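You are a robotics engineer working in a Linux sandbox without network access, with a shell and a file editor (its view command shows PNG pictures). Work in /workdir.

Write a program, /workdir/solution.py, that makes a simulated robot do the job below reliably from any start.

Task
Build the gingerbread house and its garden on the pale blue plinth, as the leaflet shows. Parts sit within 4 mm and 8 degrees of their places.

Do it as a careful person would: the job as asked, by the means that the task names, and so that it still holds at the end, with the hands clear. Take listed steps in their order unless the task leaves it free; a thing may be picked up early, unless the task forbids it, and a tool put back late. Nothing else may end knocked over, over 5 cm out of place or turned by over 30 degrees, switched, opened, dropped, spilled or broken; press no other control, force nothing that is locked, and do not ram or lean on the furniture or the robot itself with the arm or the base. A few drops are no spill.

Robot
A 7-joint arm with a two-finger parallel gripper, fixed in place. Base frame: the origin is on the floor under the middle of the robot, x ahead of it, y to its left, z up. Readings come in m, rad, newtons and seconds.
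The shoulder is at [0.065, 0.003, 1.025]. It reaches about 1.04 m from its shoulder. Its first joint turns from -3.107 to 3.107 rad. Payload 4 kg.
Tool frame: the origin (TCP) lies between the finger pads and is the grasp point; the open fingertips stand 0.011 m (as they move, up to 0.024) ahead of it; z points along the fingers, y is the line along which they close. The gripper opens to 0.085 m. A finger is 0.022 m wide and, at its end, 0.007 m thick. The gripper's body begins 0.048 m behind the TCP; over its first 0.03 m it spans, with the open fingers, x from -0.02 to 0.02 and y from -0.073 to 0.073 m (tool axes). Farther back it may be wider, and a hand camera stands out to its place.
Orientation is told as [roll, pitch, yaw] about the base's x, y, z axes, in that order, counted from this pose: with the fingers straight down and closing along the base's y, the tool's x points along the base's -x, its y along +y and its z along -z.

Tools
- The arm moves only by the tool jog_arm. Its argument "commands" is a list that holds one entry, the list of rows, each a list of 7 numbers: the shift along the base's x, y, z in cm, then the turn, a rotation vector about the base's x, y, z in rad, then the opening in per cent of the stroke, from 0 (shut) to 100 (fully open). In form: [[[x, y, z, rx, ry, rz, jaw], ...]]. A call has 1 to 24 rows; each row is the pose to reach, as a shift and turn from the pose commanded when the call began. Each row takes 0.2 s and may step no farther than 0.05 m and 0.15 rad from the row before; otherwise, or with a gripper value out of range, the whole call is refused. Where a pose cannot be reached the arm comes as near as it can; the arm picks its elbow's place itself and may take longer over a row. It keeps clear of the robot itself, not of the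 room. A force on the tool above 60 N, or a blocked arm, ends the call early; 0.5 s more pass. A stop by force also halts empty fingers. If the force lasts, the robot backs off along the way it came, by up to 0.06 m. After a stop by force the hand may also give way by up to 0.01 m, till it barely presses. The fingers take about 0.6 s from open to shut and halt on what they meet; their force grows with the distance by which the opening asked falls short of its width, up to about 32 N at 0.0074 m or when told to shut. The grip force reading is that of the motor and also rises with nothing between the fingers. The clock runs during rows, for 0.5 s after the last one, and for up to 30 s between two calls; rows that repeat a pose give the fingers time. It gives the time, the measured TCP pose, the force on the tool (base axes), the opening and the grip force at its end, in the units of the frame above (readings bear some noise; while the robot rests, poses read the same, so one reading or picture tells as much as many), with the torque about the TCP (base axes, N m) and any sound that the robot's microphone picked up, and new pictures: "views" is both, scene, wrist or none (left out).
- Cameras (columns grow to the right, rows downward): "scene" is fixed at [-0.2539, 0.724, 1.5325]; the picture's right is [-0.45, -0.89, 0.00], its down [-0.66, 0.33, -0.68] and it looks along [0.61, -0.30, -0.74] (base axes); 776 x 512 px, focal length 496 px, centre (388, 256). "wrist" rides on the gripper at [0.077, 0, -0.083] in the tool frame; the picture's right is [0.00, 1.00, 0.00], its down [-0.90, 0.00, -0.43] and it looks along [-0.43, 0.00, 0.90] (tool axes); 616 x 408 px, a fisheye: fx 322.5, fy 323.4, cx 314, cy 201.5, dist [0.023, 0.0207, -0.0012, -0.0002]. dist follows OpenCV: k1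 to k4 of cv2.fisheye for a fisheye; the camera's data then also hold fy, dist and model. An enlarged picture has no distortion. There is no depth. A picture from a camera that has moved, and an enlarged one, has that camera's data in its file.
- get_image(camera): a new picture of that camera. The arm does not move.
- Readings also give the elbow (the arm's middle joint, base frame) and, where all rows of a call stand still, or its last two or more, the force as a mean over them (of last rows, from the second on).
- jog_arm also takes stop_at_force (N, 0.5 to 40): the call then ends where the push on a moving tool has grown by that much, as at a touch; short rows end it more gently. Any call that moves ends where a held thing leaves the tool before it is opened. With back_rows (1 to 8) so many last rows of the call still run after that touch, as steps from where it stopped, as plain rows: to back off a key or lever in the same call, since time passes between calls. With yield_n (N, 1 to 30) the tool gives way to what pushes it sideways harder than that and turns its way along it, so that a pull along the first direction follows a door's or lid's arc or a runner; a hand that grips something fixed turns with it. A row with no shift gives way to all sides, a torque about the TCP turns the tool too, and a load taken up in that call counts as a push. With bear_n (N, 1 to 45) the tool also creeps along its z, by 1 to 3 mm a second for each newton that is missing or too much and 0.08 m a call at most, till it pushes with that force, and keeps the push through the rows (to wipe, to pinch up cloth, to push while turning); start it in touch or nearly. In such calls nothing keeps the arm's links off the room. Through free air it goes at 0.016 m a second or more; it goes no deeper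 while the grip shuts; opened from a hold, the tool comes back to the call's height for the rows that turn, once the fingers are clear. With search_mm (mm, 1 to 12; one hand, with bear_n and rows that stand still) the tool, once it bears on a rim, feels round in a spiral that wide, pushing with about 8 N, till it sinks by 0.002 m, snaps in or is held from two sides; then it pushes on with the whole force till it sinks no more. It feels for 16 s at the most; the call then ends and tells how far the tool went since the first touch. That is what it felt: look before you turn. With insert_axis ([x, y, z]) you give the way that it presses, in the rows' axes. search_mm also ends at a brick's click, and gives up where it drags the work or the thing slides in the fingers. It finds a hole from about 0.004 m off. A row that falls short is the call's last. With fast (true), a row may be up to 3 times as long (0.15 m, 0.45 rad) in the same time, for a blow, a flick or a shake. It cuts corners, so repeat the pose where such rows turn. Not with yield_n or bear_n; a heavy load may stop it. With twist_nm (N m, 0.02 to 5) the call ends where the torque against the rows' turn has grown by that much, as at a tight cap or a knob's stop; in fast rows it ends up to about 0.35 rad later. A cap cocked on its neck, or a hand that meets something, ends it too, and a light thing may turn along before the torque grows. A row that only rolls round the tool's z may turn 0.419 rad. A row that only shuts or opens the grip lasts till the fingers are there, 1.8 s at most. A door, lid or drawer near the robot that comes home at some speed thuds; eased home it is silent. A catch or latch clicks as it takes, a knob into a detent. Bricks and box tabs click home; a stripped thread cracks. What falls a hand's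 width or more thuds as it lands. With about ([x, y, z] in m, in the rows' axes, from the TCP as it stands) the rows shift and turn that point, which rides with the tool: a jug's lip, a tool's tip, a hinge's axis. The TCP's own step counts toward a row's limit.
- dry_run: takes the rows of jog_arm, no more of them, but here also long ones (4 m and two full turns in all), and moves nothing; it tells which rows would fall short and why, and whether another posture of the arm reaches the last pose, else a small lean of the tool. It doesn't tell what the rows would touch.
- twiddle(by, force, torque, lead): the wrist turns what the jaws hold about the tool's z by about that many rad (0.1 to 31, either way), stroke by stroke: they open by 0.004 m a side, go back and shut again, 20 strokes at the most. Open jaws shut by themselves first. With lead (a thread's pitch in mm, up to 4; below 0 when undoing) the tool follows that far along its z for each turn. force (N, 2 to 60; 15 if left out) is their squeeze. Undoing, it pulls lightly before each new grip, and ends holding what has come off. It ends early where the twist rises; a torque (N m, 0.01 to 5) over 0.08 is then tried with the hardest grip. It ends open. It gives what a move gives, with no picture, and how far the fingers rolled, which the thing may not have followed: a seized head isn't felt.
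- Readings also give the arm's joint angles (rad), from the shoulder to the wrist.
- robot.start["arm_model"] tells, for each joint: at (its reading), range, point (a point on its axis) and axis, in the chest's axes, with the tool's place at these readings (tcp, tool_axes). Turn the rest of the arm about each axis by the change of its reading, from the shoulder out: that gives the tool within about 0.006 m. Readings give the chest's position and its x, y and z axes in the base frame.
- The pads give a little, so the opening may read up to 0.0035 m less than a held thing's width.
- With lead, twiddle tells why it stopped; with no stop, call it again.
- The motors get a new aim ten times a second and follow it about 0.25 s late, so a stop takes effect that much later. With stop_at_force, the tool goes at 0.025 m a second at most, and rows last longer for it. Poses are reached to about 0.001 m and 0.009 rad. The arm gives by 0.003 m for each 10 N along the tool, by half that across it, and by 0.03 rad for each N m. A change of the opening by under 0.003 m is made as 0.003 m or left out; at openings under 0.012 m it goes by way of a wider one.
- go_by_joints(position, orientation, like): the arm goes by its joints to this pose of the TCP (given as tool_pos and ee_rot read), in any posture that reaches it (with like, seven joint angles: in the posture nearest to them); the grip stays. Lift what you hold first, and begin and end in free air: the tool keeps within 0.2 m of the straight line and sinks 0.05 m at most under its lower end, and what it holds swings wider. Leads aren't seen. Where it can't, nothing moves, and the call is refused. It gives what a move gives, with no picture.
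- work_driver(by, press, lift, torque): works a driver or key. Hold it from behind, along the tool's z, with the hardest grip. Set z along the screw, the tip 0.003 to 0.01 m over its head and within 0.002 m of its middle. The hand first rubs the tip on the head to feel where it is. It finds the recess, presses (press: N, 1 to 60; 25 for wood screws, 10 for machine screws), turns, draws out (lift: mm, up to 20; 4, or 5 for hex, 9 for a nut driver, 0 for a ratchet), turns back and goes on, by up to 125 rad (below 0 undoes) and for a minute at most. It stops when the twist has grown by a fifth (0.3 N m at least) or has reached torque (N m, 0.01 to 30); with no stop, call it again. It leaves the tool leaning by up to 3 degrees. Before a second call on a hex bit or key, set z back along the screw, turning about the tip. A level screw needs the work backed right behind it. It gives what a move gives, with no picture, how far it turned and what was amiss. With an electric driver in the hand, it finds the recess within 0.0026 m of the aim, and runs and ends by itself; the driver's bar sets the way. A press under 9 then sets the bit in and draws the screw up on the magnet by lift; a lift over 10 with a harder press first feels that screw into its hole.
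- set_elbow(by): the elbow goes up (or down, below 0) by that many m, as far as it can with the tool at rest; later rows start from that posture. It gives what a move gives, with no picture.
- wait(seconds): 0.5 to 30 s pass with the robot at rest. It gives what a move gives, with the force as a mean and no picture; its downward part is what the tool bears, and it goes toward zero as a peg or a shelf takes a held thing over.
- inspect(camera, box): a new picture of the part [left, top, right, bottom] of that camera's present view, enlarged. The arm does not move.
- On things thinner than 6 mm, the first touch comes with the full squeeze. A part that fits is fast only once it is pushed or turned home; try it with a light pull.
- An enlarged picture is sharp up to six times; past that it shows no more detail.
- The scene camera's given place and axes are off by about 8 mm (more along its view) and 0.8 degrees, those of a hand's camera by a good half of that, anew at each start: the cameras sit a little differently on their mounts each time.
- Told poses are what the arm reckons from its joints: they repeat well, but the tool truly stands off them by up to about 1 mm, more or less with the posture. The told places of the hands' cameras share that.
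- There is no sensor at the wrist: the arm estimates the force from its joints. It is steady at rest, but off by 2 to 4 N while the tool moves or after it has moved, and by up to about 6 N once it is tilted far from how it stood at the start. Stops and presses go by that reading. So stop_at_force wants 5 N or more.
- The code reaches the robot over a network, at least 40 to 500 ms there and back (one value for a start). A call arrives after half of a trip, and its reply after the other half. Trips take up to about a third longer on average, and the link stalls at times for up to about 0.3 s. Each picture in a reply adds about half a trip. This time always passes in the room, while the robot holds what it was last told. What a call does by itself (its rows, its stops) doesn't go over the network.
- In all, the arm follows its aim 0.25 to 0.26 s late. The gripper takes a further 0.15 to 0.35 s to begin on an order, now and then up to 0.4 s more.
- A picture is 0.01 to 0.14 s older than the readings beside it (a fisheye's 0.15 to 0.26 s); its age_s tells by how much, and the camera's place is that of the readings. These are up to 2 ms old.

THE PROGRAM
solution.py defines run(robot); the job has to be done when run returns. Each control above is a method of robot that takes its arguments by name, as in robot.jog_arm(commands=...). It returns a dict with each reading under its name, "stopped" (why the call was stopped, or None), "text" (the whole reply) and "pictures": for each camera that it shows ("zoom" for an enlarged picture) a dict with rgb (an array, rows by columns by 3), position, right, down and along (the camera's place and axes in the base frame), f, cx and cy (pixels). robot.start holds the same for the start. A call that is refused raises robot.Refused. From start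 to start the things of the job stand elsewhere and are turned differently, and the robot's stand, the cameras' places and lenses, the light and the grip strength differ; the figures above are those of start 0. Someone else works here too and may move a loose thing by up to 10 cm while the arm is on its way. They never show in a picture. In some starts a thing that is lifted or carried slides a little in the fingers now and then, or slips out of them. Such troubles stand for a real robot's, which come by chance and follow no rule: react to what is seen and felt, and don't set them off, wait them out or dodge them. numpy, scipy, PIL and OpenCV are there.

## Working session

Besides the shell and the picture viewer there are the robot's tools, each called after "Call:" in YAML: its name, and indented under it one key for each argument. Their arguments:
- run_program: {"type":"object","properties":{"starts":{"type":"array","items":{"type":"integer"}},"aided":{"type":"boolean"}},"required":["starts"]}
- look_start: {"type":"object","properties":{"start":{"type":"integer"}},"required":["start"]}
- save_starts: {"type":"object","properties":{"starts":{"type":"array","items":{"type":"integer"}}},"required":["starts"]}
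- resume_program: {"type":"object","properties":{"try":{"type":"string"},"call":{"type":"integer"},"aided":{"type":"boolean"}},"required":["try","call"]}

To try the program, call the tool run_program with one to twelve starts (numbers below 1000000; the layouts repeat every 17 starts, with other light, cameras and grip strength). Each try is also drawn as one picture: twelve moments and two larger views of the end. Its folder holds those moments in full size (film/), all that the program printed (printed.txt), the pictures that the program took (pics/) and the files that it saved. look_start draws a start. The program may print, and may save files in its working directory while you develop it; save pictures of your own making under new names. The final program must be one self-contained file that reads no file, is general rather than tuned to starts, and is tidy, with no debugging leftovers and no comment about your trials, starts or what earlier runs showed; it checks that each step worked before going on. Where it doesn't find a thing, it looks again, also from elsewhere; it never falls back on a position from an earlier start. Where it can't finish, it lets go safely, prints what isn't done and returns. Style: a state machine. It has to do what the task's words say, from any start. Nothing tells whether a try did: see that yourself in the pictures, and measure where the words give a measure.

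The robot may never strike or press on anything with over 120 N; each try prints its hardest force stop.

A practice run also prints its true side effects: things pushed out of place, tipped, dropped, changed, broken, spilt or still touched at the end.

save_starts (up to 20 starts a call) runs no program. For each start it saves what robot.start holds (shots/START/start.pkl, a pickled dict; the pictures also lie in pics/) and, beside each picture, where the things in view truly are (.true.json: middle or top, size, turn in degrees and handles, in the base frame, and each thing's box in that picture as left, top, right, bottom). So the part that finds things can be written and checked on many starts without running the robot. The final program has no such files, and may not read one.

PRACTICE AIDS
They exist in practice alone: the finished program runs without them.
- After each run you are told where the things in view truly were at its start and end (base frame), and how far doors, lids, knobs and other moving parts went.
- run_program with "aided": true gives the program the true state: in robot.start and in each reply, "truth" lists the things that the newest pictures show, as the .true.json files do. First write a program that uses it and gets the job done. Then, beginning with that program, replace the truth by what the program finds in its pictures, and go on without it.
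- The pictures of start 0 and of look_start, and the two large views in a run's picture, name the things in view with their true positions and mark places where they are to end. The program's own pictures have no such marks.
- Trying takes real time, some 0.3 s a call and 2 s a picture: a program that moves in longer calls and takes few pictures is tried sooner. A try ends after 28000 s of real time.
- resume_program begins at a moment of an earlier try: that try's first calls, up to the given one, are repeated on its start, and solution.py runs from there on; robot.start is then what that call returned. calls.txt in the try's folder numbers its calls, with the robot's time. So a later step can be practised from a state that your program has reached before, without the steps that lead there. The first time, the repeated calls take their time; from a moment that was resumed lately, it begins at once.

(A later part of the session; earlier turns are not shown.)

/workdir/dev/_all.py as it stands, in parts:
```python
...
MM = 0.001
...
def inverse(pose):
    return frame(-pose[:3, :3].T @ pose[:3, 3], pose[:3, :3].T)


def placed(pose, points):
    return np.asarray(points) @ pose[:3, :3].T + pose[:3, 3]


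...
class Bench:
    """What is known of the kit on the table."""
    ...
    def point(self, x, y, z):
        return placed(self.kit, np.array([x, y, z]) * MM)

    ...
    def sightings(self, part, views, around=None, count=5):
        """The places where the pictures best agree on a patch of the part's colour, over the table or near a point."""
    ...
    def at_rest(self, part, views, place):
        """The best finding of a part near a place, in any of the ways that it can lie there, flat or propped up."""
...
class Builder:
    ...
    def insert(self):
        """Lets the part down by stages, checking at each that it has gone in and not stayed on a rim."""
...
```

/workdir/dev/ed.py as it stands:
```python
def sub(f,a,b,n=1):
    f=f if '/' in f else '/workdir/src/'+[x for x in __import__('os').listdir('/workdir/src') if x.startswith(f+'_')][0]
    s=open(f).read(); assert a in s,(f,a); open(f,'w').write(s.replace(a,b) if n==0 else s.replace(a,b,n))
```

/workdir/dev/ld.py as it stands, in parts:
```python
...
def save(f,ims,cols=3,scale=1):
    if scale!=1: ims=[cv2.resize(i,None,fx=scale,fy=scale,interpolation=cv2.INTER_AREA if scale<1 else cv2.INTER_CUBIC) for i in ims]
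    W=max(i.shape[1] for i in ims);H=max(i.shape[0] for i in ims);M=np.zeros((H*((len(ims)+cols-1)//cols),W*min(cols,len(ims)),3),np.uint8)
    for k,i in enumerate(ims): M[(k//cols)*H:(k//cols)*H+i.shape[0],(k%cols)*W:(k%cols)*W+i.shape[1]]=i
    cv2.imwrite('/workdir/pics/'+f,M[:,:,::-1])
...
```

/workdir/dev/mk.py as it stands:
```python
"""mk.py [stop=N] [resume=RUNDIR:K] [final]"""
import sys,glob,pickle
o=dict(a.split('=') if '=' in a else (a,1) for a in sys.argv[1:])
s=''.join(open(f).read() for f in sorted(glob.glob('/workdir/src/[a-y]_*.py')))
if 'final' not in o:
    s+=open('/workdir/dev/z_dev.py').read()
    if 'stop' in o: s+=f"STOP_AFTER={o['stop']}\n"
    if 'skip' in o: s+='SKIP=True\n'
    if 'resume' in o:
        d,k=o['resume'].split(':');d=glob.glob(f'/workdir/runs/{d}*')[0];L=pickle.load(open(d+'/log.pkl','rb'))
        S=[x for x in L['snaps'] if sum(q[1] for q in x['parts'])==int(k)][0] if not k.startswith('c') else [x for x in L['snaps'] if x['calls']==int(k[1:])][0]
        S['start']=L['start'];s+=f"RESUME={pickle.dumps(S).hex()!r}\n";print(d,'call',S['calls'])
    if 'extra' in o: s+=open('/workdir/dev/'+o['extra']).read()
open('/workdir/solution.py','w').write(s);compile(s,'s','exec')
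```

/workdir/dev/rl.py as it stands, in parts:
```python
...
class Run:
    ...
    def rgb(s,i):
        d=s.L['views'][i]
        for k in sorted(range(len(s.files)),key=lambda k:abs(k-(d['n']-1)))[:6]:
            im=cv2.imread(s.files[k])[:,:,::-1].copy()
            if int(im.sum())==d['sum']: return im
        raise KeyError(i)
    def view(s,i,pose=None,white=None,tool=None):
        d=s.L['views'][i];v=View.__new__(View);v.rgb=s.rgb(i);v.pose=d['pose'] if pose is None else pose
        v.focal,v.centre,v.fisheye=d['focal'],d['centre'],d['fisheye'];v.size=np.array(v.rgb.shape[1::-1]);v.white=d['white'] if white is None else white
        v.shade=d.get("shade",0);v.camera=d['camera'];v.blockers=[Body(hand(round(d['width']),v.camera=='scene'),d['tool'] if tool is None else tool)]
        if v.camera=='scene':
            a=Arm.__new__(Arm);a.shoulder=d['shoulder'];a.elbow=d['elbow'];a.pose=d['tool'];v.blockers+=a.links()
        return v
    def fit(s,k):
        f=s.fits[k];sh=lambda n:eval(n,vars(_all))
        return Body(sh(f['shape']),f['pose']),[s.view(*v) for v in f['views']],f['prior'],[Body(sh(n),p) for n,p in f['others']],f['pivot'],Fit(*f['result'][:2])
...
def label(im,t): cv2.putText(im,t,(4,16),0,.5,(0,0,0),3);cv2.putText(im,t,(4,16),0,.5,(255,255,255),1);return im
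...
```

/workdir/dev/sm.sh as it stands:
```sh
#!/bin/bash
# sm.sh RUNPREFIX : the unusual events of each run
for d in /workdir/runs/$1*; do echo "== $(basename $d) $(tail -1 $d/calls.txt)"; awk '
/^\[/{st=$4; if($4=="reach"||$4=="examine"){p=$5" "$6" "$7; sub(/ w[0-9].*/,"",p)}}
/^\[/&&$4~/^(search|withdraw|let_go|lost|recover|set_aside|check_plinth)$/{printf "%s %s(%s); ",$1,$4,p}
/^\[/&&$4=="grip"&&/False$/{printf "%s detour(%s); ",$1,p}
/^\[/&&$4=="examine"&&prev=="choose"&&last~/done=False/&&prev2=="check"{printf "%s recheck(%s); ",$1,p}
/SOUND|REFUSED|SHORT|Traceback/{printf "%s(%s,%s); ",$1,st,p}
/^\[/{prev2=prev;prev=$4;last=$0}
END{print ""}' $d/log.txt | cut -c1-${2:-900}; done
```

View /workdir/pics/m.png

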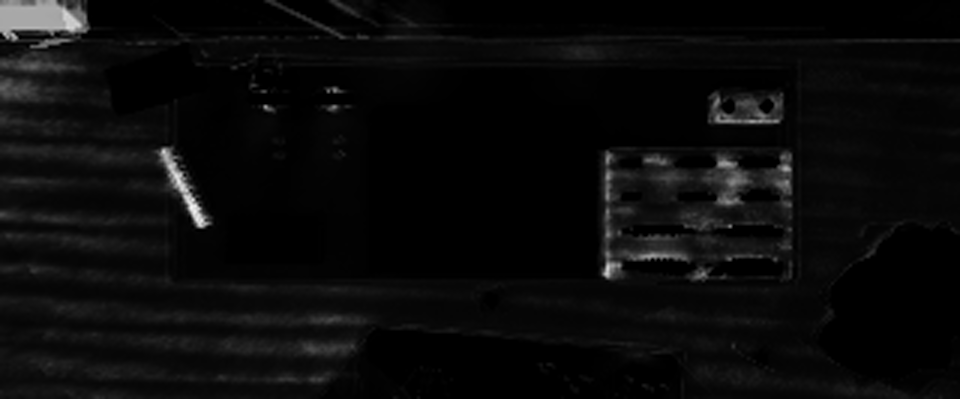

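```bash
cd /workdir && python - <<'E'
import sys
sys.path.insert(0,'dev')
from ed import sub
sub('f','''    def sightings(self, part, views, around=None, count=5):
        """The places where the pictures best agree on a patch of the part's colour, over the table or near a point."""''',
'''    def sightings(self, part, views, around=None):
        """The places where a patch of the part's colour stands out most, over the table or near a point."""''')
sub('f','''        chart = cv2.GaussianBlur(votes / voters, (0, 0), 0.25 * size[1] / cell)
        for _ in range(count):''','''        here, round_about = (cv2.GaussianBlur(votes / voters, (0, 0), share * size[1] / cell) for share in (0.25, 1))
        chart = here - 0.8 * round_about
        for _ in range(5 + len(part.misses)):''')
E
grep -n "sightings" src/*.py; python dev/mk.py && awk 'length>120' src/*.py | wc -l
cd dev && cat > t73.py <<'E'
from rl import *
import time
R=Run('054_start163');S=[s for s in R.L['snaps'] if s['calls']<=291][-1]
B=Bench(S['kit'])
for p,(pose,done) in zip(B.parts,S['parts']): p.pose,p.done=pose,done
part=B.parts[6];part.pose=None
for V in ([R.view(i) for i,d in enumerate(R.L['views']) if d['state']=='search' and 291<d['call']<=331],[R.view(i) for i,d in enumerate(R.L['views']) if d['state']=='survey' and d['white'] is not None]):
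  for pl in B.sightings(part,V):
    f=B.at_rest(part,V,pl);print((placed(inverse(B.kit),pl)/MM).round(),'%.2f'%f.merit,None if f.pose is None else ((inverse(B.kit)@f.pose)[:3,3]/MM).round())
E
python t73.py
```

```text
src/f_parts.py:187:    def sightings(self, part, views, around=None):
src/f_parts.py:273:        return best_of(map(weighed, self.sightings(part, views, around)))
0
[ -93. -234.  -17.] 0.38 [ -96. -239.   -9.]
[-54. 337.  -1.] 0.07 [-39. 335.   7.]
[ 70. 182.  -1.] 0.10 [ 66. 174.  -1.]
[-200. -584.  -23.] 0.05 [-215. -587.  -14.]
[ 75. 299.  -1.] 0.10 [ 61. 299.   7.]
[ -94. -238.  -17.] 0.56 [ -96. -239.  -10.]
[-203. -572.  -23.] 0.28 [-224. -574.  -11.]
[-87. 348. -17.] 0.11 [-93. 343.  -9.]
[-176.  -91.  -23.] 0.04 [-180. -108.  -15.]
[ -7. 358.  -1.] 0.15 [-29. 356.   8.]
```

Call:
run_program:
  starts: [163,1011,1015,1000,1010,1016,1018,1008,1002,1004,1006,1013]
  aided: false

```text
start 163: the program ran to its end; ended at 2091 s after 1285 calls; force stops 0; side effects: none; picture: runs/056_start163/film.png
truly, at the start (base frame, m): candy stick middle [0.064, 0.559, 0.76], turned -45.0 degrees; window gable middle [0.315, 0.605, 0.781], turned -45.0 degrees; side wall middle [0.226, 0.693, 0.762], turned -45.0 degrees; side wall middle [0.195, 0.661, 0.762], turned -45.0 degrees; chocolate chimney middle [0.711, 0.112, 0.745], turned -48.0 degrees; door gable middle [0.283, 0.573, 0.781], turned -45.0 degrees; dark tree half middle [0.156, 0.636, 0.76], turned -45.0 degrees; dark tree half middle [0.216, 0.576, 0.76], turned -45.0 degrees; biscuit door middle [0.276, 0.516, 0.755], turned -45.0 degrees; gingerbread figure middle [0.244, 0.484, 0.763], turned -45.0 degrees; wafer fence middle [0.124, 0.605, 0.749],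 turned -45.0 degrees; wafer fence middle [0.184, 0.544, 0.749], turned -45.0 degrees; light tree half middle [0.467, 0.141, 0.759], turned -45.0 degrees; roof panel middle [0.346, 0.179, 0.735], turned 45.0 degrees; gumdrop middle [0.004, 0.553, 0.74], turned -11.0 degrees; light tree half middle [0.527, 0.081, 0.759], turned -45.0 degrees
truly, at the end (base frame, m): candy stick middle [0.328, 0.328, 0.761], turned -15.0 degrees; window gable middle [0.464, 0.422, 0.782], turned -45.0 degrees; side wall middle [0.399, 0.422, 0.763], turned -135.0 degrees; side wall middle [0.464, 0.356, 0.763], turned 45.0 degrees; chocolate chimney middle [0.454, 0.412, 0.851], turned 135.0 degrees; door gable middle [0.399, 0.357, 0.782], turned -45.0 degrees; dark tree half middle [0.363, 0.471, 0.761], turned 135.0 degrees; dark tree half middle [0.513, 0.321, 0.761], turned -45.0 degrees; biscuit door middle [0.395, 0.327, 0.756], turned 44.0 degrees; gingerbread figure middle [0.329, 0.392, 0.764], turned -46.0 degrees; wafer fence middle [0.296, 0.36, 0.75], turned 135.0 degrees; wafer fence middle [0.402, 0.254, 0.75], turned -45.0 degrees; light tree half middle [0.363, 0.471, 0.775], turned 45.0 degrees; roof panel middle [0.407, 0.413, 0.824], turned 135.0 degrees; gumdrop middle [0.43, 0.289, 0.744], turned 101.0 degrees; light tree half middle [0.514, 0.321, 0.775], turned 45.0 degrees
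the house and its garden are built

start 1011: the program ran to its end; ended at 1995 s after 1273 calls; force stops 0; side effects: none; picture: runs/056_start1011/film.png
truly, at the start (base frame, m): candy stick middle [0.028, 0.665, 0.76], turned -45.0 degrees; window gable middle [0.279, 0.711, 0.781], turned -45.0 degrees; side wall middle [0.191, 0.799, 0.762], turned -45.0 degrees; side wall middle [0.159, 0.767, 0.762], turned -45.0 degrees; chocolate chimney middle [0.291, 0.291, 0.739], turned 132.0 degrees; door gable middle [0.248, 0.679, 0.781], turned -45.0 degrees; dark tree half middle [0.12, 0.742, 0.76], turned -45.0 degrees; dark tree half middle [0.18, 0.682, 0.76], turned -45.0 degrees; biscuit door middle [0.241, 0.622, 0.755], turned -45.0 degrees; gingerbread figure middle [0.209, 0.59, 0.763], turned -45.0 degrees; wafer fence middle [0.089, 0.711, 0.749], turned -45.0 degrees; wafer fence middle [0.149, 0.651, 0.749], turned -45.0 degrees; light tree half middle [0.431, 0.247, 0.759], turned -45.0 degrees; roof panel middle [0.68, 0.188, 0.736], turned -178.0 degrees; gumdrop middle [0.0, 0.767, 0.734], turned 60.0 degrees; light tree half middle [0.491, 0.187, 0.759], turned -45.0 degrees
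truly, at the end (base frame, m): candy stick middle [0.028, 0.665, 0.76], turned -45.0 degrees; window gable middle [0.429, 0.527, 0.782], turned -45.0 degrees; side wall middle [0.363, 0.528, 0.763], turned -135.0 degrees; side wall middle [0.429, 0.462, 0.763], turned -135.0 degrees; chocolate chimney middle [0.419, 0.518, 0.851], turned 135.0 degrees; door gable middle [0.364, 0.462, 0.782], turned -45.0 degrees; dark tree half middle [0.328, 0.577, 0.761], turned 135.0 degrees; dark tree half middle [0.478, 0.427, 0.761], turned -45.0 degrees; biscuit door middle [0.36, 0.433, 0.756], turned -135.0 degrees; gingerbread figure middle [0.294, 0.498, 0.764], turned -45.0 degrees; wafer fence middle [0.089, 0.711, 0.749], turned -45.0 degrees; wafer fence middle [0.149, 0.651, 0.749], turned -45.0 degrees; light tree half middle [0.328, 0.576, 0.775], turned 46.0 degrees; roof panel middle [0.42, 0.471, 0.824], turned 135.0 degrees; gumdrop middle [0.0, 0.767, 0.734], turned 60.0 degrees; light tree half middle [0.478, 0.427, 0.775], turned 45.0 degrees
the ridge roll has left the fingers
not done: orange gumdrop, purple gumdrop, right candy stick, left candy stick, right fence, left fence

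start 1015: the program ran to its end; ended at 1261 s after 864 calls; force stops 0; side effects: none; picture: runs/056_start1015/film.png
truly, at the start (base frame, m): candy stick middle [0.39, 0.5, 0.76], turned -90.0 degrees; window gable middle [0.6, 0.355, 0.781], turned -90.0 degrees; side wall middle [0.6, 0.48, 0.762], turned -90.0 degrees; side wall middle [0.555, 0.48, 0.762], turned -90.0 degrees; chocolate chimney middle [0.351, -0.233, 0.745], turned -90.0 degrees; door gable middle [0.555, 0.355, 0.781], turned -90.0 degrees; dark tree half middle [0.51, 0.49, 0.76], turned -90.0 degrees; dark tree half middle [0.51, 0.405, 0.76], turned -90.0 degrees; biscuit door middle [0.51, 0.32, 0.755], turned -90.0 degrees; gingerbread figure middle [0.465, 0.32, 0.763], turned -90.0 degrees; wafer fence middle [0.465, 0.49, 0.749], turned -90.0 degrees; wafer fence middle [0.465, 0.405, 0.749], turned -90.0 degrees; light tree half middle [0.38, -0.08, 0.759], turned -90.0 degrees; roof panel middle [0.605, -0.122, 0.736], turned -50.0 degrees; gumdrop middle [0.32, 0.455, 0.734], turned -80.0 degrees; light tree half middle [0.38, -0.165, 0.759], turned -90.0 degrees
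truly, at the end (base frame, m): candy stick middle [0.414, 0.15, 0.761], turned 150.0 degrees; window gable middle [0.576, 0.12, 0.782], turned -90.0 degrees; side wall middle [0.53, 0.166, 0.763], turned 0.0 degrees; side wall middle [0.53, 0.074, 0.763], turned 180.0 degrees; chocolate chimney middle [0.562, 0.12, 0.851], turned 90.0 degrees; door gable middle [0.484, 0.12, 0.782], turned -90.0 degrees; dark tree half middle [0.54, 0.226, 0.761], turned 90.0 degrees; dark tree half middle [0.54, 0.014, 0.761], turned -90.0 degrees; biscuit door middle [0.46, 0.102, 0.756], turned 180.0 degrees; gingerbread figure middle [0.46, 0.195, 0.764], turned -90.0 degrees; wafer fence middle [0.414, 0.195, 0.75], turned 90.0 degrees; wafer fence middle [0.414, 0.045, 0.75], turned 90.0 degrees; light tree half middle [0.54, 0.226, 0.775], turned -180.0 degrees; roof panel middle [0.53, 0.154, 0.824], turned -90.0 degrees; gumdrop middle [0.459, 0.05, 0.744], turned -35.0 degrees; light tree half middle [0.54, 0.014, 0.775], turned 0.0 degrees
the house and its garden are built

start 1000: the program ran to its end; ended at 1329 s after 950 calls; force stops 0; side effects: none; picture: runs/056_start1000/film.png
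truly, at the start (base frame, m): candy stick middle [0.39, 0.5, 0.76], turned -90.0 degrees; window gable middle [0.6, 0.355, 0.781], turned -90.0 degrees; side wall middle [0.6, 0.48, 0.762], turned -90.0 degrees; side wall middle [0.555, 0.48, 0.762], turned -90.0 degrees; chocolate chimney middle [0.416, -0.1, 0.745], turned -85.0 degrees; door gable middle [0.555, 0.355, 0.781], turned -90.0 degrees; dark tree half middle [0.51, 0.49, 0.76], turned -90.0 degrees; dark tree half middle [0.51, 0.405, 0.76], turned -90.0 degrees; biscuit door middle [0.51, 0.32, 0.755], turned -90.0 degrees; gingerbread figure middle [0.465, 0.32, 0.763], turned -90.0 degrees; wafer fence middle [0.465, 0.49, 0.749], turned -90.0 degrees; wafer fence middle [0.465, 0.405, 0.749], turned -90.0 degrees; light tree half middle [0.38, -0.08, 0.759], turned -90.0 degrees; roof panel middle [0.55, -0.09, 0.736], turned -90.0 degrees; gumdrop middle [0.639, 0.545, 0.734], turned 82.0 degrees; light tree half middle [0.38, -0.165, 0.759], turned -90.0 degrees
truly, at the end (base frame, m): candy stick middle [0.414, 0.15, 0.761], turned 15.0 degrees; window gable middle [0.576, 0.12, 0.782], turned -90.0 degrees; side wall middle [0.53, 0.167, 0.763], turned 0.0 degrees; side wall middle [0.53, 0.074, 0.763], turned 180.0 degrees; chocolate chimney middle [0.562, 0.12, 0.851], turned 90.0 degrees; door gable middle [0.484, 0.12, 0.782], turned -90.0 degrees; dark tree half middle [0.54, 0.226, 0.761], turned 90.0 degrees; dark tree half middle [0.54, 0.014, 0.761], turned -90.0 degrees; biscuit door middle [0.46, 0.102, 0.756], turned 1.0 degrees; gingerbread figure middle [0.46, 0.195, 0.764], turned -90.0 degrees; wafer fence middle [0.414, 0.195, 0.75], turned 90.0 degrees; wafer fence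 middle [0.414, 0.045, 0.75], turned -90.0 degrees; light tree half middle [0.54, 0.226, 0.775], turned 1.0 degrees; roof panel middle [0.531, 0.154, 0.824], turned -90.0 degrees; gumdrop middle [0.458, 0.05, 0.744], turned 105.0 degrees; light tree half middle [0.54, 0.014, 0.775], turned 0.0 degrees
the house and its garden are built

start 1010: the program ran to its end; ended at 1770 s after 1090 calls; force stops 0; side effects: none; picture: runs/056_start1010/film.png
truly, at the start (base frame, m): candy stick middle [0.028, 0.665, 0.76], turned -45.0 degrees; window gable middle [0.279, 0.711, 0.781], turned -45.0 degrees; side wall middle [0.191, 0.799, 0.762], turned -45.0 degrees; side wall middle [0.159, 0.767, 0.762], turned -45.0 degrees; chocolate chimney middle [0.543, 0.099, 0.745], turned -82.0 degrees; door gable middle [0.248, 0.679, 0.781], turned -45.0 degrees; dark tree half middle [0.12, 0.742, 0.76], turned -45.0 degrees; dark tree half middle [0.18, 0.682, 0.76], turned -45.0 degrees; biscuit door middle [0.241, 0.622, 0.755], turned -45.0 degrees; gingerbread figure middle [0.209, 0.59, 0.763], turned -45.0 degrees; wafer fence middle [0.089, 0.711, 0.749], turned -45.0 degrees; wafer fence middle [0.149, 0.651, 0.749], turned -45.0 degrees; light tree half middle [0.431, 0.247, 0.759], turned -45.0 degrees; roof panel middle [0.691, 0.333, 0.736], turned 156.0 degrees; gumdrop middle [0.014, 0.786, 0.734], turned -112.0 degrees; light tree half middle [0.491, 0.187, 0.759], turned -45.0 degrees
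truly, at the end (base frame, m): candy stick middle [0.293, 0.434, 0.761], turned -105.0 degrees; window gable middle [0.429, 0.527, 0.782], turned -45.0 degrees; side wall middle [0.363, 0.528, 0.763], turned -135.0 degrees; side wall middle [0.429, 0.462, 0.763], turned -135.0 degrees; chocolate chimney middle [0.419, 0.517, 0.851], turned 135.0 degrees; door gable middle [0.364, 0.462, 0.782], turned -45.0 degrees; dark tree half middle [0.328, 0.577, 0.761], turned 135.0 degrees; dark tree half middle [0.478, 0.427, 0.761], turned -45.0 degrees; biscuit door middle [0.359, 0.433, 0.756], turned -135.0 degrees; gingerbread figure middle [0.294, 0.498, 0.764], turned -45.0 degrees; wafer fence middle [0.261, 0.466, 0.75], turned -45.0 degrees; wafer fence middle [0.367, 0.36, 0.75], turned 135.0 degrees; light tree half middle [0.328, 0.577, 0.775], turned 45.0 degrees; roof panel middle [0.373, 0.519, 0.824], turned 135.0 degrees; gumdrop middle [0.395, 0.395, 0.744], turned 9.0 degrees; light tree half middle [0.478, 0.427, 0.775], turned 45.0 degrees
the house and its garden are built

start 1016: the program ran to its end; ended at 1226 s after 921 calls; force stops 0; side effects: none; picture: runs/056_start1016/film.png
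truly, at the start (base frame, m): candy stick middle [0.064, 0.629, 0.76], turned -45.0 degrees; window gable middle [0.315, 0.675, 0.781], turned -45.0 degrees; side wall middle [0.226, 0.764, 0.762], turned -45.0 degrees; side wall middle [0.195, 0.732, 0.762], turned -45.0 degrees; chocolate chimney middle [0.473, 0.109, 0.739], turned 117.0 degrees; door gable middle [0.283, 0.643, 0.781], turned -45.0 degrees; dark tree half middle [0.156, 0.707, 0.76], turned -45.0 degrees; dark tree half middle [0.216, 0.647, 0.76], turned -45.0 degrees; biscuit door middle [0.276, 0.587, 0.755], turned -45.0 degrees; gingerbread figure middle [0.244, 0.555, 0.763], turned -45.0 degrees; wafer fence middle [0.124, 0.675, 0.749], turned -45.0 degrees; wafer fence middle [0.184, 0.615, 0.749], turned -45.0 degrees; light tree half middle [0.467, 0.212, 0.759], turned -45.0 degrees; roof panel middle [0.652, 0.342, 0.736], turned 80.0 degrees; gumdrop middle [0.097, 0.53, 0.74], turned -35.0 degrees; light tree half middle [0.527, 0.152, 0.759], turned -45.0 degrees
truly, at the end (base frame, m): candy stick middle [0.328, 0.399, 0.761], turned -135.0 degrees; window gable middle [0.464, 0.492, 0.782], turned -45.0 degrees; side wall middle [0.464, 0.427, 0.763], turned -135.0 degrees; chocolate chimney middle [0.454, 0.482, 0.851], turned 135.0 degrees; door gable middle [0.399, 0.427, 0.782], turned -45.0 degrees; dark tree half middle [0.364, 0.541, 0.761], turned 135.0 degrees; dark tree half middle [0.514, 0.392, 0.761], turned 135.0 degrees; biscuit door middle [0.395, 0.397, 0.756], turned -135.0 degrees; gingerbread figure middle [0.329, 0.463, 0.764], turned -45.0 degrees; wafer fence middle [0.296, 0.43, 0.75], turned -45.0 degrees; wafer fence middle [0.402, 0.325,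 0.75], turned 135.0 degrees; light tree half middle [0.364, 0.541, 0.775], turned 45.0 degrees; roof panel middle [0.455, 0.435, 0.824], turned 135.0 degrees; gumdrop middle [0.43, 0.359, 0.744], turned -99.0 degrees; light tree half middle [0.513, 0.392, 0.775], turned -135.0 degrees; roof panel middle [0.408, 0.483, 0.824], turned -45.0 degrees
the house and its garden are built

start 1018: the program ran to its end; ended at 1317 s after 870 calls; force stops 0; side effects: none; picture: runs/056_start1018/film.png
truly, at the start (base frame, m): candy stick middle [0.028, 0.523, 0.76], turned -45.0 degrees; window gable middle [0.279, 0.569, 0.781], turned -45.0 degrees; side wall middle [0.191, 0.658, 0.762], turned -45.0 degrees; side wall middle [0.159, 0.626, 0.762], turned -45.0 degrees; chocolate chimney middle [0.366, 0.118, 0.745], turned 145.0 degrees; door gable middle [0.248, 0.537, 0.781], turned -45.0 degrees; dark tree half middle [0.12, 0.601, 0.76], turned -45.0 degrees; dark tree half middle [0.18, 0.541, 0.76], turned -45.0 degrees; biscuit door middle [0.241, 0.481, 0.755], turned -45.0 degrees; gingerbread figure middle [0.209, 0.449, 0.763], turned -45.0 degrees; wafer fence middle [0.089, 0.569, 0.749], turned -45.0 degrees; wafer fence middle [0.149, 0.509, 0.749], turned -45.0 degrees; light tree half middle [0.431, 0.106, 0.759], turned -45.0 degrees; roof panel middle [0.543, 0.209, 0.736], turned 138.0 degrees; gumdrop middle [0.108, 0.501, 0.74], turned -131.0 degrees; light tree half middle [0.491, 0.046, 0.759], turned -45.0 degrees
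truly, at the end (base frame, m): candy stick middle [0.293, 0.293, 0.761], turned -150.0 degrees; window gable middle [0.429, 0.386, 0.782], turned -45.0 degrees; side wall middle [0.363, 0.386, 0.763], turned 45.0 degrees; side wall middle [0.429, 0.321, 0.763], turned 45.0 degrees; chocolate chimney middle [0.419, 0.376, 0.851], turned 135.0 degrees; door gable middle [0.364, 0.321, 0.782], turned -45.0 degrees; dark tree half middle [0.328, 0.435, 0.761], turned 135.0 degrees; dark tree half middle [0.478, 0.285, 0.761], turned -45.0 degrees; biscuit door middle [0.36, 0.291, 0.756], turned -135.0 degrees; gingerbread figure middle [0.294, 0.357, 0.764], turned -45.0 degrees; wafer fence middle [0.261, 0.324, 0.75], turned 135.0 degrees; wafer fence middle [0.367, 0.218, 0.75], turned 136.0 degrees; light tree half middle [0.329, 0.435, 0.775], turned 45.0 degrees; roof panel middle [0.372, 0.377, 0.824], turned -45.0 degrees; gumdrop middle [0.395, 0.253, 0.744], turned -91.0 degrees; light tree half middle [0.478, 0.286, 0.775], turned 45.0 degrees
the house and its garden are built

start 1008: the program ran to its end; ended at 1437 s after 874 calls; force stops 0; side effects: none; picture: runs/056_start1008/film.png
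truly, at the start (base frame, m): candy stick middle [0.39, 0.5, 0.76], turned -90.0 degrees; window gable middle [0.6, 0.355, 0.781], turned -90.0 degrees; side wall middle [0.6, 0.48, 0.762], turned -90.0 degrees; side wall middle [0.555, 0.48, 0.762], turned -90.0 degrees; chocolate chimney middle [0.526, -0.209, 0.745], turned 86.0 degrees; door gable middle [0.555, 0.355, 0.781], turned -90.0 degrees; dark tree half middle [0.51, 0.49, 0.76], turned -90.0 degrees; dark tree half middle [0.51, 0.405, 0.76], turned -90.0 degrees; biscuit door middle [0.51, 0.32, 0.755], turned -90.0 degrees; gingerbread figure middle [0.465, 0.32, 0.763], turned -90.0 degrees; wafer fence middle [0.465, 0.49, 0.749], turned -90.0 degrees; wafer fence middle [0.465, 0.405, 0.749], turned -90.0 degrees; light tree half middle [0.38, -0.08, 0.759], turned -90.0 degrees; roof panel middle [0.642, -0.103, 0.734], turned -2.0 degrees; gumdrop middle [0.424, 0.424, 0.74], turned -13.0 degrees; light tree half middle [0.38, -0.165, 0.759], turned -90.0 degrees
truly, at the end (base frame, m): candy stick middle [0.414, 0.15, 0.761], turned 135.0 degrees; window gable middle [0.576, 0.12, 0.782], turned -90.0 degrees; side wall middle [0.53, 0.167, 0.763], turned 0.0 degrees; side wall middle [0.53, 0.074, 0.763], turned 180.0 degrees; chocolate chimney middle [0.563, 0.12, 0.851], turned -90.0 degrees; door gable middle [0.484, 0.12, 0.782], turned -90.0 degrees; dark tree half middle [0.54, 0.226, 0.761], turned -90.0 degrees; dark tree half middle [0.54, 0.014, 0.761], turned 90.0 degrees; biscuit door middle [0.46, 0.102, 0.756], turned -180.0 degrees; gingerbread figure middle [0.46, 0.195, 0.764], turned -90.0 degrees; wafer fence middle [0.414, 0.195, 0.75], turned 90.0 degrees; wafer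 fence middle [0.414, 0.045, 0.75], turned -90.0 degrees; light tree half middle [0.54, 0.226, 0.775], turned 180.0 degrees; roof panel middle [0.53, 0.086, 0.824], turned -90.0 degrees; gumdrop middle [0.458, 0.051, 0.744], turned -133.0 degrees; light tree half middle [0.54, 0.014, 0.775], turned 0.0 degrees
the house and its garden are built

start 1002: the program ran to its end; ended at 1393 s after 991 calls; force stops 0; side effects: none; picture: runs/056_start1002/film.png
truly, at the start (base frame, m): candy stick middle [-0.007, 0.629, 0.76], turned -45.0 degrees; window gable middle [0.244, 0.675, 0.781], turned -45.0 degrees; side wall middle [0.156, 0.764, 0.762], turned -45.0 degrees; side wall middle [0.124, 0.732, 0.762], turned -45.0 degrees; chocolate chimney middle [0.327, 0.209, 0.742], turned 75.0 degrees; door gable middle [0.212, 0.643, 0.781], turned -45.0 degrees; dark tree half middle [0.085, 0.707, 0.76], turned -45.0 degrees; dark tree half middle [0.145, 0.647, 0.76], turned -45.0 degrees; biscuit door middle [0.205, 0.587, 0.755], turned -45.0 degrees; gingerbread figure middle [0.173, 0.555, 0.763], turned -45.0 degrees; wafer fence middle [0.053, 0.675, 0.749], turned -45.0 degrees; wafer fence middle [0.113, 0.615, 0.749], turned -45.0 degrees; light tree half middle [0.396, 0.212, 0.759], turned -45.0 degrees; roof panel middle [0.541, 0.282, 0.736], turned 73.0 degrees; gumdrop middle [0.033, 0.524, 0.74], turned 138.0 degrees; light tree half middle [0.456, 0.152, 0.759], turned -45.0 degrees
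truly, at the end (base frame, m): candy stick middle [0.257, 0.399, 0.761], turned -150.0 degrees; window gable middle [0.393, 0.492, 0.782], turned -45.0 degrees; side wall middle [0.328, 0.492, 0.763], turned -135.0 degrees; side wall middle [0.394, 0.427, 0.763], turned -135.0 degrees; chocolate chimney middle [0.383, 0.482, 0.851], turned 135.0 degrees; door gable middle [0.328, 0.427, 0.782], turned -45.0 degrees; dark tree half middle [0.293, 0.542, 0.761], turned 135.0 degrees; dark tree half middle [0.443, 0.392, 0.761], turned 134.0 degrees; biscuit door middle [0.324, 0.398, 0.756], turned -136.0 degrees; gingerbread figure middle [0.258, 0.463, 0.764], turned -45.0 degrees; wafer fence middle [0.226, 0.43, 0.75], turned -45.0 degrees; wafer fence middle [0.332, 0.325, 0.75], turned -45.0 degrees; light tree half middle [0.293, 0.542, 0.775], turned 46.0 degrees; roof panel middle [0.337, 0.483, 0.824], turned -45.0 degrees; gumdrop middle [0.359, 0.359, 0.744], turned -60.0 degrees; light tree half middle [0.443, 0.392, 0.775], turned -135.0 degrees
the ridge roll has left the fingers
the house and its garden are built

start 1004: the program ran to its end; ended at 1431 s after 996 calls; force stops 0; side effects: none; picture: runs/056_start1004/film.png
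truly, at the start (base frame, m): candy stick middle [0.064, 0.629, 0.76], turned -45.0 degrees; window gable middle [0.315, 0.675, 0.781], turned -45.0 degrees; side wall middle [0.226, 0.764, 0.762], turned -45.0 degrees; side wall middle [0.195, 0.732, 0.762], turned -45.0 degrees; chocolate chimney middle [0.677, 0.149, 0.745], turned 77.0 degrees; door gable middle [0.283, 0.643, 0.781], turned -45.0 degrees; dark tree half middle [0.156, 0.707, 0.76], turned -45.0 degrees; dark tree half middle [0.216, 0.647, 0.76], turned -45.0 degrees; biscuit door middle [0.276, 0.587, 0.755], turned -45.0 degrees; gingerbread figure middle [0.244, 0.555, 0.763], turned -45.0 degrees; wafer fence middle [0.124, 0.675, 0.749], turned -45.0 degrees; wafer fence middle [0.184, 0.615, 0.749], turned -45.0 degrees; light tree half middle [0.467, 0.212, 0.759], turned -45.0 degrees; roof panel middle [0.594, 0.325, 0.736], turned -45.0 degrees; gumdrop middle [0.025, 0.728, 0.734], turned 155.0 degrees; light tree half middle [0.527, 0.152, 0.759], turned -45.0 degrees
truly, at the end (base frame, m): candy stick middle [0.328, 0.399, 0.761], turned 120.0 degrees; window gable middle [0.464, 0.492, 0.782], turned -45.0 degrees; side wall middle [0.399, 0.492, 0.763], turned -135.0 degrees; side wall middle [0.465, 0.427, 0.763], turned -135.0 degrees; chocolate chimney middle [0.454, 0.482, 0.851], turned -45.0 degrees; door gable middle [0.399, 0.427, 0.782], turned -45.0 degrees; dark tree half middle [0.363, 0.542, 0.761], turned 135.0 degrees; dark tree half middle [0.513, 0.392, 0.761], turned -45.0 degrees; biscuit door middle [0.395, 0.397, 0.756], turned 46.0 degrees; gingerbread figure middle [0.329, 0.463, 0.764], turned -45.0 degrees; wafer fence middle [0.296, 0.43, 0.75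], turned 135.0 degrees; wafer fence middle [0.402, 0.325, 0.75], turned -45.0 degrees; light tree half middle [0.363, 0.541, 0.775], turned -134.0 degrees; roof panel middle [0.408, 0.483, 0.824], turned -45.0 degrees; gumdrop middle [0.43, 0.359, 0.744], turned 114.0 degrees; light tree half middle [0.513, 0.391, 0.775], turned 45.0 degrees
the house and its garden are built

start 1006: the program ran to its end; ended at 1326 s after 925 calls; force stops 0; side effects: none; picture: runs/056_start1006/film.png
truly, at the start (base frame, m): candy stick middle [0.028, 0.523, 0.76], turned -45.0 degrees; window gable middle [0.279, 0.569, 0.781], turned -45.0 degrees; side wall middle [0.191, 0.658, 0.762], turned -45.0 degrees; side wall middle [0.159, 0.626, 0.762], turned -45.0 degrees; chocolate chimney middle [0.472, 0.015, 0.745], turned 126.0 degrees; door gable middle [0.248, 0.537, 0.781], turned -45.0 degrees; dark tree half middle [0.12, 0.601, 0.76], turned -45.0 degrees; dark tree half middle [0.18, 0.541, 0.76], turned -45.0 degrees; biscuit door middle [0.241, 0.481, 0.755], turned -45.0 degrees; gingerbread figure middle [0.209, 0.449, 0.763], turned -45.0 degrees; wafer fence middle [0.089, 0.569, 0.749], turned -45.0 degrees; wafer fence middle [0.149, 0.509, 0.749], turned -45.0 degrees; light tree half middle [0.431, 0.106, 0.759], turned -45.0 degrees; roof panel middle [0.622, 0.181, 0.736], turned -136.0 degrees; gumdrop middle [0.272, 0.756, 0.734], turned 160.0 degrees; light tree half middle [0.491, 0.046, 0.759], turned -45.0 degrees
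truly, at the end (base frame, m): candy stick middle [0.293, 0.293, 0.761], turned -90.0 degrees; window gable middle [0.429, 0.386, 0.782], turned -45.0 degrees; side wall middle [0.363, 0.386, 0.763], turned 45.0 degrees; side wall middle [0.429, 0.321, 0.763], turned 45.0 degrees; chocolate chimney middle [0.419, 0.376, 0.851], turned -45.0 degrees; door gable middle [0.363, 0.321, 0.782], turned -45.0 degrees; dark tree half middle [0.328, 0.436, 0.761], turned 135.0 degrees; dark tree half middle [0.478, 0.286, 0.761], turned -45.0 degrees; biscuit door middle [0.359, 0.292, 0.756], turned -135.0 degrees; gingerbread figure middle [0.294, 0.357, 0.764], turned -45.0 degrees; wafer fence middle [0.261, 0.325, 0.75], turned -45.0 degrees; wafer fence middle [0.367, 0.219, 0.75], turned 135.0 degrees; light tree half middle [0.328, 0.436, 0.775], turned 45.0 degrees; roof panel middle [0.421, 0.33, 0.824], turned -45.0 degrees; gumdrop middle [0.395, 0.253, 0.744], turned -4.0 degrees; light tree half middle [0.478, 0.286, 0.775], turned 45.0 degrees
the house and its garden are built

start 1013: the program ran to its end; ended at 1617 s after 907 calls; force stops 0; side effects: none; picture: runs/056_start1013/film.png
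truly, at the start (base frame, m): candy stick middle [0.064, 0.559, 0.76], turned -45.0 degrees; window gable middle [0.315, 0.605, 0.781], turned -45.0 degrees; side wall middle [0.226, 0.693, 0.762], turned -45.0 degrees; side wall middle [0.195, 0.661, 0.762], turned -45.0 degrees; chocolate chimney middle [0.711, 0.112, 0.745], turned -48.0 degrees; door gable middle [0.283, 0.573, 0.781], turned -45.0 degrees; dark tree half middle [0.156, 0.636, 0.76], turned -45.0 degrees; dark tree half middle [0.216, 0.576, 0.76], turned -45.0 degrees; biscuit door middle [0.276, 0.516, 0.755], turned -45.0 degrees; gingerbread figure middle [0.244, 0.484, 0.763], turned -45.0 degrees; wafer fence middle [0.124, 0.605, 0.749], turned -45.0 degrees; wafer fence middle [0.184, 0.544, 0.749], turned -45.0 degrees; light tree half middle [0.467, 0.141, 0.759], turned -45.0 degrees; roof panel middle [0.346, 0.179, 0.735], turned 45.0 degrees; gumdrop middle [0.004, 0.553, 0.74], turned -11.0 degrees; light tree half middle [0.527, 0.081, 0.759], turned -45.0 degrees
truly, at the end (base frame, m): candy stick middle [0.329, 0.328, 0.761], turned -90.0 degrees; window gable middle [0.464, 0.422, 0.782], turned -45.0 degrees; side wall middle [0.399, 0.422, 0.763], turned -134.0 degrees; side wall middle [0.464, 0.356, 0.763], turned 45.0 degrees; chocolate chimney middle [0.454, 0.412, 0.851], turned 135.0 degrees; door gable middle [0.399, 0.356, 0.782], turned -45.0 degrees; dark tree half middle [0.363, 0.471, 0.761], turned 136.0 degrees; dark tree half middle [0.513, 0.321, 0.761], turned -44.0 degrees; biscuit door middle [0.395, 0.327, 0.756], turned 47.0 degrees; gingerbread figure middle [0.329, 0.393, 0.764], turned -45.0 degrees; wafer fence middle [0.296, 0.36, 0.75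], turned 136.0 degrees; wafer fence middle [0.402, 0.254, 0.75], turned 135.0 degrees; light tree half middle [0.364, 0.471, 0.775], turned 46.0 degrees; roof panel middle [0.408, 0.413, 0.824], turned 135.0 degrees; gumdrop middle [0.43, 0.288, 0.744], turned 1.0 degrees; light tree half middle [0.513, 0.321, 0.775], turned 45.0 degrees
the house and its garden are built
```

```bash
cd /workdir && cp solution_final_a.py solution.py && bash dev/sm.sh 056 500; grep -n "orange gumdrop\|ORANGE" runs/056_start1011/log.txt | cut -c1-150 | head -64
```

```text
== 056_start1000 950 1328.9 s jog_arm
[310 let_go(ridge roll); [321 search(ridge roll); [665 detour(orange gumdrop); 
== 056_start1002 991 1393.1 s jog_arm
[315 lost(ridge roll); [317 search(ridge roll); [370 check_plinth(ridge roll); [722 search(purple gumdrop); 
== 056_start1004 996 1431.1 s set_elbow
[660 search(purple gumdrop); [684 detour(purple gumdrop); [899 recheck(left fence); [916 let_go(left fence); 
== 056_start1006 925 1326.0 s set_elbow
[606 recheck(figure); [628 detour(orange gumdrop); [850 recheck(right fence); 
== 056_start1008 874 1436.6 s set_elbow

== 056_start1010 1090 1769.6 s set_elbow
[168 detour(left wall); [671 search(orange gumdrop); [699 detour(orange gumdrop); [998 detour(ridge roll); 
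== 056_start1011 1273 1994.7 s set_elbow
[159 detour(left wall); [203 let_go(left wall); [252 search(left wall); [333 search(left roof panel); [435 lost(ridge roll); [437 search(ridge roll); [497 search(chimney); [561 search(chimney); [895 search(figure); [933 search(figure); [973 search(figure); [1011 search(figure); [1054 search(figure); [1102 search(orange gumdrop); [1153 search(orange gumdrop); [1191 search(orange gumdrop); [1231 search(orange gumdrop); 
== 056_start1013 907 1616.4 s jog_arm
[437 withdraw(left dark tree); [448 withdraw(left dark tree); 
== 056_start1015 864 1261.0 s jog_arm

== 056_start1016 921 1225.8 s set_elbow

== 056_start1018 870 1317.0 s jog_arm
[719 let_go(left candy stick); 
== 056_start163 1285 2091.4 s set_elbow
[324 search(ridge roll); [374 search(chimney); [432 search(chimney); [489 search(chimney); [838 search(figure); [887 search(orange gumdrop); [1073 let_go(left candy stick); [1161 check_plinth(right fence); 
39:   at_rest orange gumdrop m0.25 [ 129. -190.   -9.] up[-1.  -0.   0.1] x[-0.1 -0.1 -1. ]
40:   at_rest orange gumdrop m0.25 [  46. -378.   -8.] up[-1.  0.  0.] x[-0.  0. -1.]
41:   at_rest orange gumdrop m0.26 [  72. -255.   -9.] up[-1. -0.  0.] x[-0. -0. -1.]
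42:   at_rest orange gumdrop m0.18 [  -1. -447.  -14.] up[-1. -0. -0.] x[-0.  0. -1.]
43:   at_rest orange gumdrop m0.23 [  90. -199.   -7.] up[-1.  -0.   0.1] x[ 0.1  0.  -1. ]
44:   locate orange gumdrop m0.26 [  72. -255.   -9.] up[-1. -0.  0.] x[-0. -0. -1.]
476:[895 t1333 c246] search orange gumdrop w16.1 g0.0 F[ 0.  0. -1.] 
477:   at_rest orange gumdrop m0.04 [282. 230. -14.] up[-1.  0. -0.] x[-0. -0. -1.]
478:   at_rest orange gumdrop m0.03 [282. 262. -14.] up[-1.  0. -0.] x[-0. -0. -1.]
479:   at_rest orange gumdrop m0.09 [-58. 473.  -8.] up[-0. -0.  1.] x[ 1.   0.3 -0. ]
480:   at_rest orange gumdrop m0.05 [215. 163.  -8.] up[-0.  -0.1  1. ] x[-0.3  1.  -0. ]
481:   at_rest orange gumdrop m0.07 [236. -26.  -3.] up[-0.1 -0.   1. ] x[ 0.7  0.7 -0.1]
482:   locate orange gumdrop m0.09 [-58. 473.  -8.] up[-0. -0.  1.] x[ 1.   0.3 -0. ]
483:   seatings orange gumdrop 0.00+ 0.00- 0.00- 0.00- 0.00- 0.00- 0.00- 0.00- 0.00- 0.00- 0.00- [ 0.4  0.2 -0.2][0.4 0.6 0. ]
484:[933 t1399 c251] choose orange gumdrop w16.1 g0.1 F[-1. -1. -0.] 
485:[933 t1399 c251] search orange gumdrop w16.1 g0.1 F[-1. -1. -0.] 
486:   at_rest orange gumdrop m0.11 [-58. 473.  -8.] up[-0.  0.  1.] x[-1.  -0.3 -0. ]
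487:   at_rest orange gumdrop m0.06 [248. 113. -14.] up[-1. -0.  0.] x[-0. -0. -1.]
488:   at_rest orange gumdrop m0.02 [274. 262. -14.] up[-1.  0.  0.] x[-0.  0. -1.]
489:   at_rest orange gumdrop m0.04 [241.  15.  -8.] up[ 0.1 -0.   1. ] x[-0.9  0.5  0.1]
490:   at_rest orange gumdrop m0.01 [269. 302.  -8.] up[-0. -0.  1.] x[-0.5  0.9 -0. ]
491:   locate orange gumdrop m0.11 [-58. 473.  -8.] up[-0.  0.  1.] x[-1.  -0.3 -0. ]
492:   seatings orange gumdrop 0.00+ 0.00- 0.00- 0.00- 0.00- 0.00- 0.00- 0.00- 0.00- 0.00- 0.00- [-1.2  1.1  9.5][  9.4  26.2 -35.6]
493:[973 t1467 c256] choose orange gumdrop w16.1 g0.1 F[-1.  0.  0.] 
494:[973 t1467 c256] search orange gumdrop w16.1 g0.1 F[-1.  0.  0.] 
495:   at_rest orange gumdrop m0.10 [-58. 473.  -8.] up[-0.  0.  1.] x[-1.  0. -0.]
496:   at_rest orange gumdrop m0.07 [218.  99.  -8.] up[0.1 0.  1. ] x[0.7 0.7 0.1]
497:   at_rest orange gumdrop m0.01 [273. 214. -14.] up[-1. -0.  0.] x[ 0.  0. -1.]
498:   at_rest orange gumdrop m0.02 [267. 182. -14.] up[-1.  0. -0.] x[-0. -0. -1.]
499:   at_rest orange gumdrop m0.04 [271. 148. -14.] up[-1.  0. -0.] x[ 0. -0. -1.]
500:   locate orange gumdrop m0.10 [-58. 473.  -8.] up[-0.  0.  1.] x[-1.  0. -0.]
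501:   seatings orange gumdrop 0.00+ 0.00- 0.00- 0.00- 0.00- 0.00- 0.00- 0.00- 0.00- 0.00- 0.00- [-1.5  1.4  9.9][  8.2  27.7 -34.9]
502:[1011 t1530 c260] choose orange gumdrop w16.1 g0.1 F[-0.  0.  0.] 
503:[1011 t1530 c260] search orange gumdrop w16.1 g0.1 F[-0.  0.  0.] 
504:   at_rest orange gumdrop m0.12 [-217. -515.   -8.] up[ 0.1 -0.   1. ] x[ 0.7 -0.7  0.1]
505:   at_rest orange gumdrop m0.07 [-58. 472.  -8.] up[ 0. -0.  1.] x[-1. -0.  0.]
506:   at_rest orange gumdrop m0.08 [219. -21.  -8.] up[-0.   0.1  1. ] x[ 0.  1. -0.]
507:   at_rest orange gumdrop m0.07 [232.  92.  -8.] up[0.1 0.  1. ] x[1.  0.3 0.1]
508:   at_rest orange gumdrop m0.03 [281. 229. -14.] up[-1.  0. -0.] x[-0. -0. -1.]
509:   locate orange gumdrop m0.12 [-217. -515.   -8.] up[ 0.1 -0.   1. ] x[ 0.7 -0.7  0.1]
510:   seatings orange gumdrop 0.00+ 0.00- 0.00- 0.00- 0.00- 0.00- 0.00- 0.00- 0.00- 0.00- 0.00- [ 1.  -1.8  9.4][-25.3  19.7 105.2]
511:[1054 t1602 c264] choose orange gumdrop w16.1 g0.1 F[-0.  1. -2.] 
512:[1054 t1602 c264] search orange gumdrop w16.1 g0.1 F[-0.  1. -2.] 
513:   at_rest orange gumdrop m0.16 [-58. 473.  -8.] up[-0.  0.  1.] x[-1.  -0.3 -0. ]
514:   at_rest orange gumdrop m0.09 [245. 107.  -8.] up[ 0. -0.  1.] x[-0.3  1.   0. ]
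515:   at_rest orange gumdrop m0.07 [236. -47.  -8.] up[-0.  0.  1.] x[ 0.3  1.  -0. ]
516:   at_rest orange gumdrop m0.10 [260. -33. -14.] up[-1. -0. -0.] x[-0.  0. -1.]
517:   at_rest orange gumdrop m0.05 [262.  74.  -8.] up[-0. -0.  1.] x[ 1.  0. -0.]
518:   locate orange gumdrop m0.16 [-58. 473.  -8.] up[-0.  0.  1.] x[-1.  -0.3 -0. ]
519:   seatings orange gumdrop 0.00+ 0.00- 0.00- 0.00- 0.00- 0.00- 0.00- 0.00- 0.00- 0.00- 0.00- [-1.3  1.1 10. ][  9.2  26.2 -35.5]
520:[1096 t1675 c268] examine orange gumdrop w16.1 g0.1 F[ 1. -1. -0.] 
521:   fit182 examine ORANGE_GUMDROP m0.04 d[0.1 0.1 0.9][-2.  -1.1  0. ]
522:   at_rest orange gumdrop m0.04 [-58. 472.  -8.] up[-0.  0.  1.] x[ 0.3  1.  -0. ]
523:   seatings orange gumdrop 0.00+ 0.00- 0.00- 0.00- 0.00- 0.00- 0.00- 0.00- 0.00- 0.00- 0.00- [0. 0. 0.][0. 0. 0.]
524:[1102 t1687 c269] search orange gumdrop w16.1 g0.1 F[-0.  1. -1.] 
525:   at_rest orange gumdrop m0.10 [-58. 472.  -8.] up[0. 0. 1.] x[-0.9 -0.5  0. ]
526:   locate orange gumdrop m0.10 [-58. 472.  -8.] up[0. 0. 1.] x[-0.9 -0.5  0. ]
527:   seatings orange gumdrop 0.00+ 0.00- 0.00- 0.00- 0.00- 0.00- 0.00- 0.00- 0.00- 0.00- 0.00- [0. 0. 0.][0. 0. 0.]
528:   at_rest orange gumdrop m0.09 [-58. 473.  -8.] up[-0. -0.  1.] x[-0.  1. -0.]
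529:   at_rest orange gumdrop m0.05 [245. 106.  -8.] up[-0. -0.  1.] x[-0.3  1.  -0. ]
530:   at_rest orange gumdrop m0.01 [268. 302.  -8.] up[ 0. -0.  1.] x[-0.5  0.9  0. ]
531:   at_rest orange gumdrop m0.02 [274. 262. -14.] up[-1.  0.  0.] x[-0.  0. -1.]
532:   at_rest orange gumdrop m0.06 [269.  67. -14.] up[-1.  0. -0.] x[-0. -0. -1.]
533:   at_rest orange gumdrop m0.03 [226. -44.  -8.] up[-0. -0.  1.] x[ 0.5  0.9 -0. ]
```

```bash
cd /workdir/dev && cat > t74.py <<'E'
from rl import *
ims=[]
for n in ('056_start1011','056_start163','051_start144','052_start161'):
    R=Run(n);S=R.L['snaps'][0];print(n,{k:(np.exp(w)-8).round() for k,w in S['whites'].items()})
    for part,who in (('chimney','examine'),('orange gumdrop','examine'),('ridge roll','examine'),('left candy stick','sight_part'),('left roof panel','examine')):
        k=[k for k,f in enumerate(R.fits) if f['part']==part and f['who']==who]
        if not k: ims.append(np.zeros((260,260,3),np.uint8));continue
        b,V,prior,O,pv,r=R.fit(k[-1]);ims.append(label(cv2.resize(V[0].rgb,(260,260),interpolation=cv2.INTER_AREA),f'{n[4:]} m{r.quality:.2f}'))
    i=[i for i,d in enumerate(R.L['views']) if d['state']=='calibrate'][0]
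    ims.append(cv2.resize(R.view(i).rgb[:,100:508],(260,260),interpolation=cv2.INTER_AREA))
save('m.png',ims,6)
E
python t74.py
```

```text
056_start1011 {'scene': array([160., 167., 145.], dtype=float32), 'wrist': array([255., 255., 250.], dtype=float32)}
056_start163 {'scene': array([144., 161., 147.], dtype=float32), 'wrist': array([252., 255., 229.], dtype=float32)}
051_start144 {'scene': array([158., 166., 146.], dtype=float32), 'wrist': array([196., 202., 178.], dtype=float32)}
052_start161 {'scene': array([162., 170., 149.], dtype=float32), 'wrist': array([187., 197., 175.], dtype=float32)}
```

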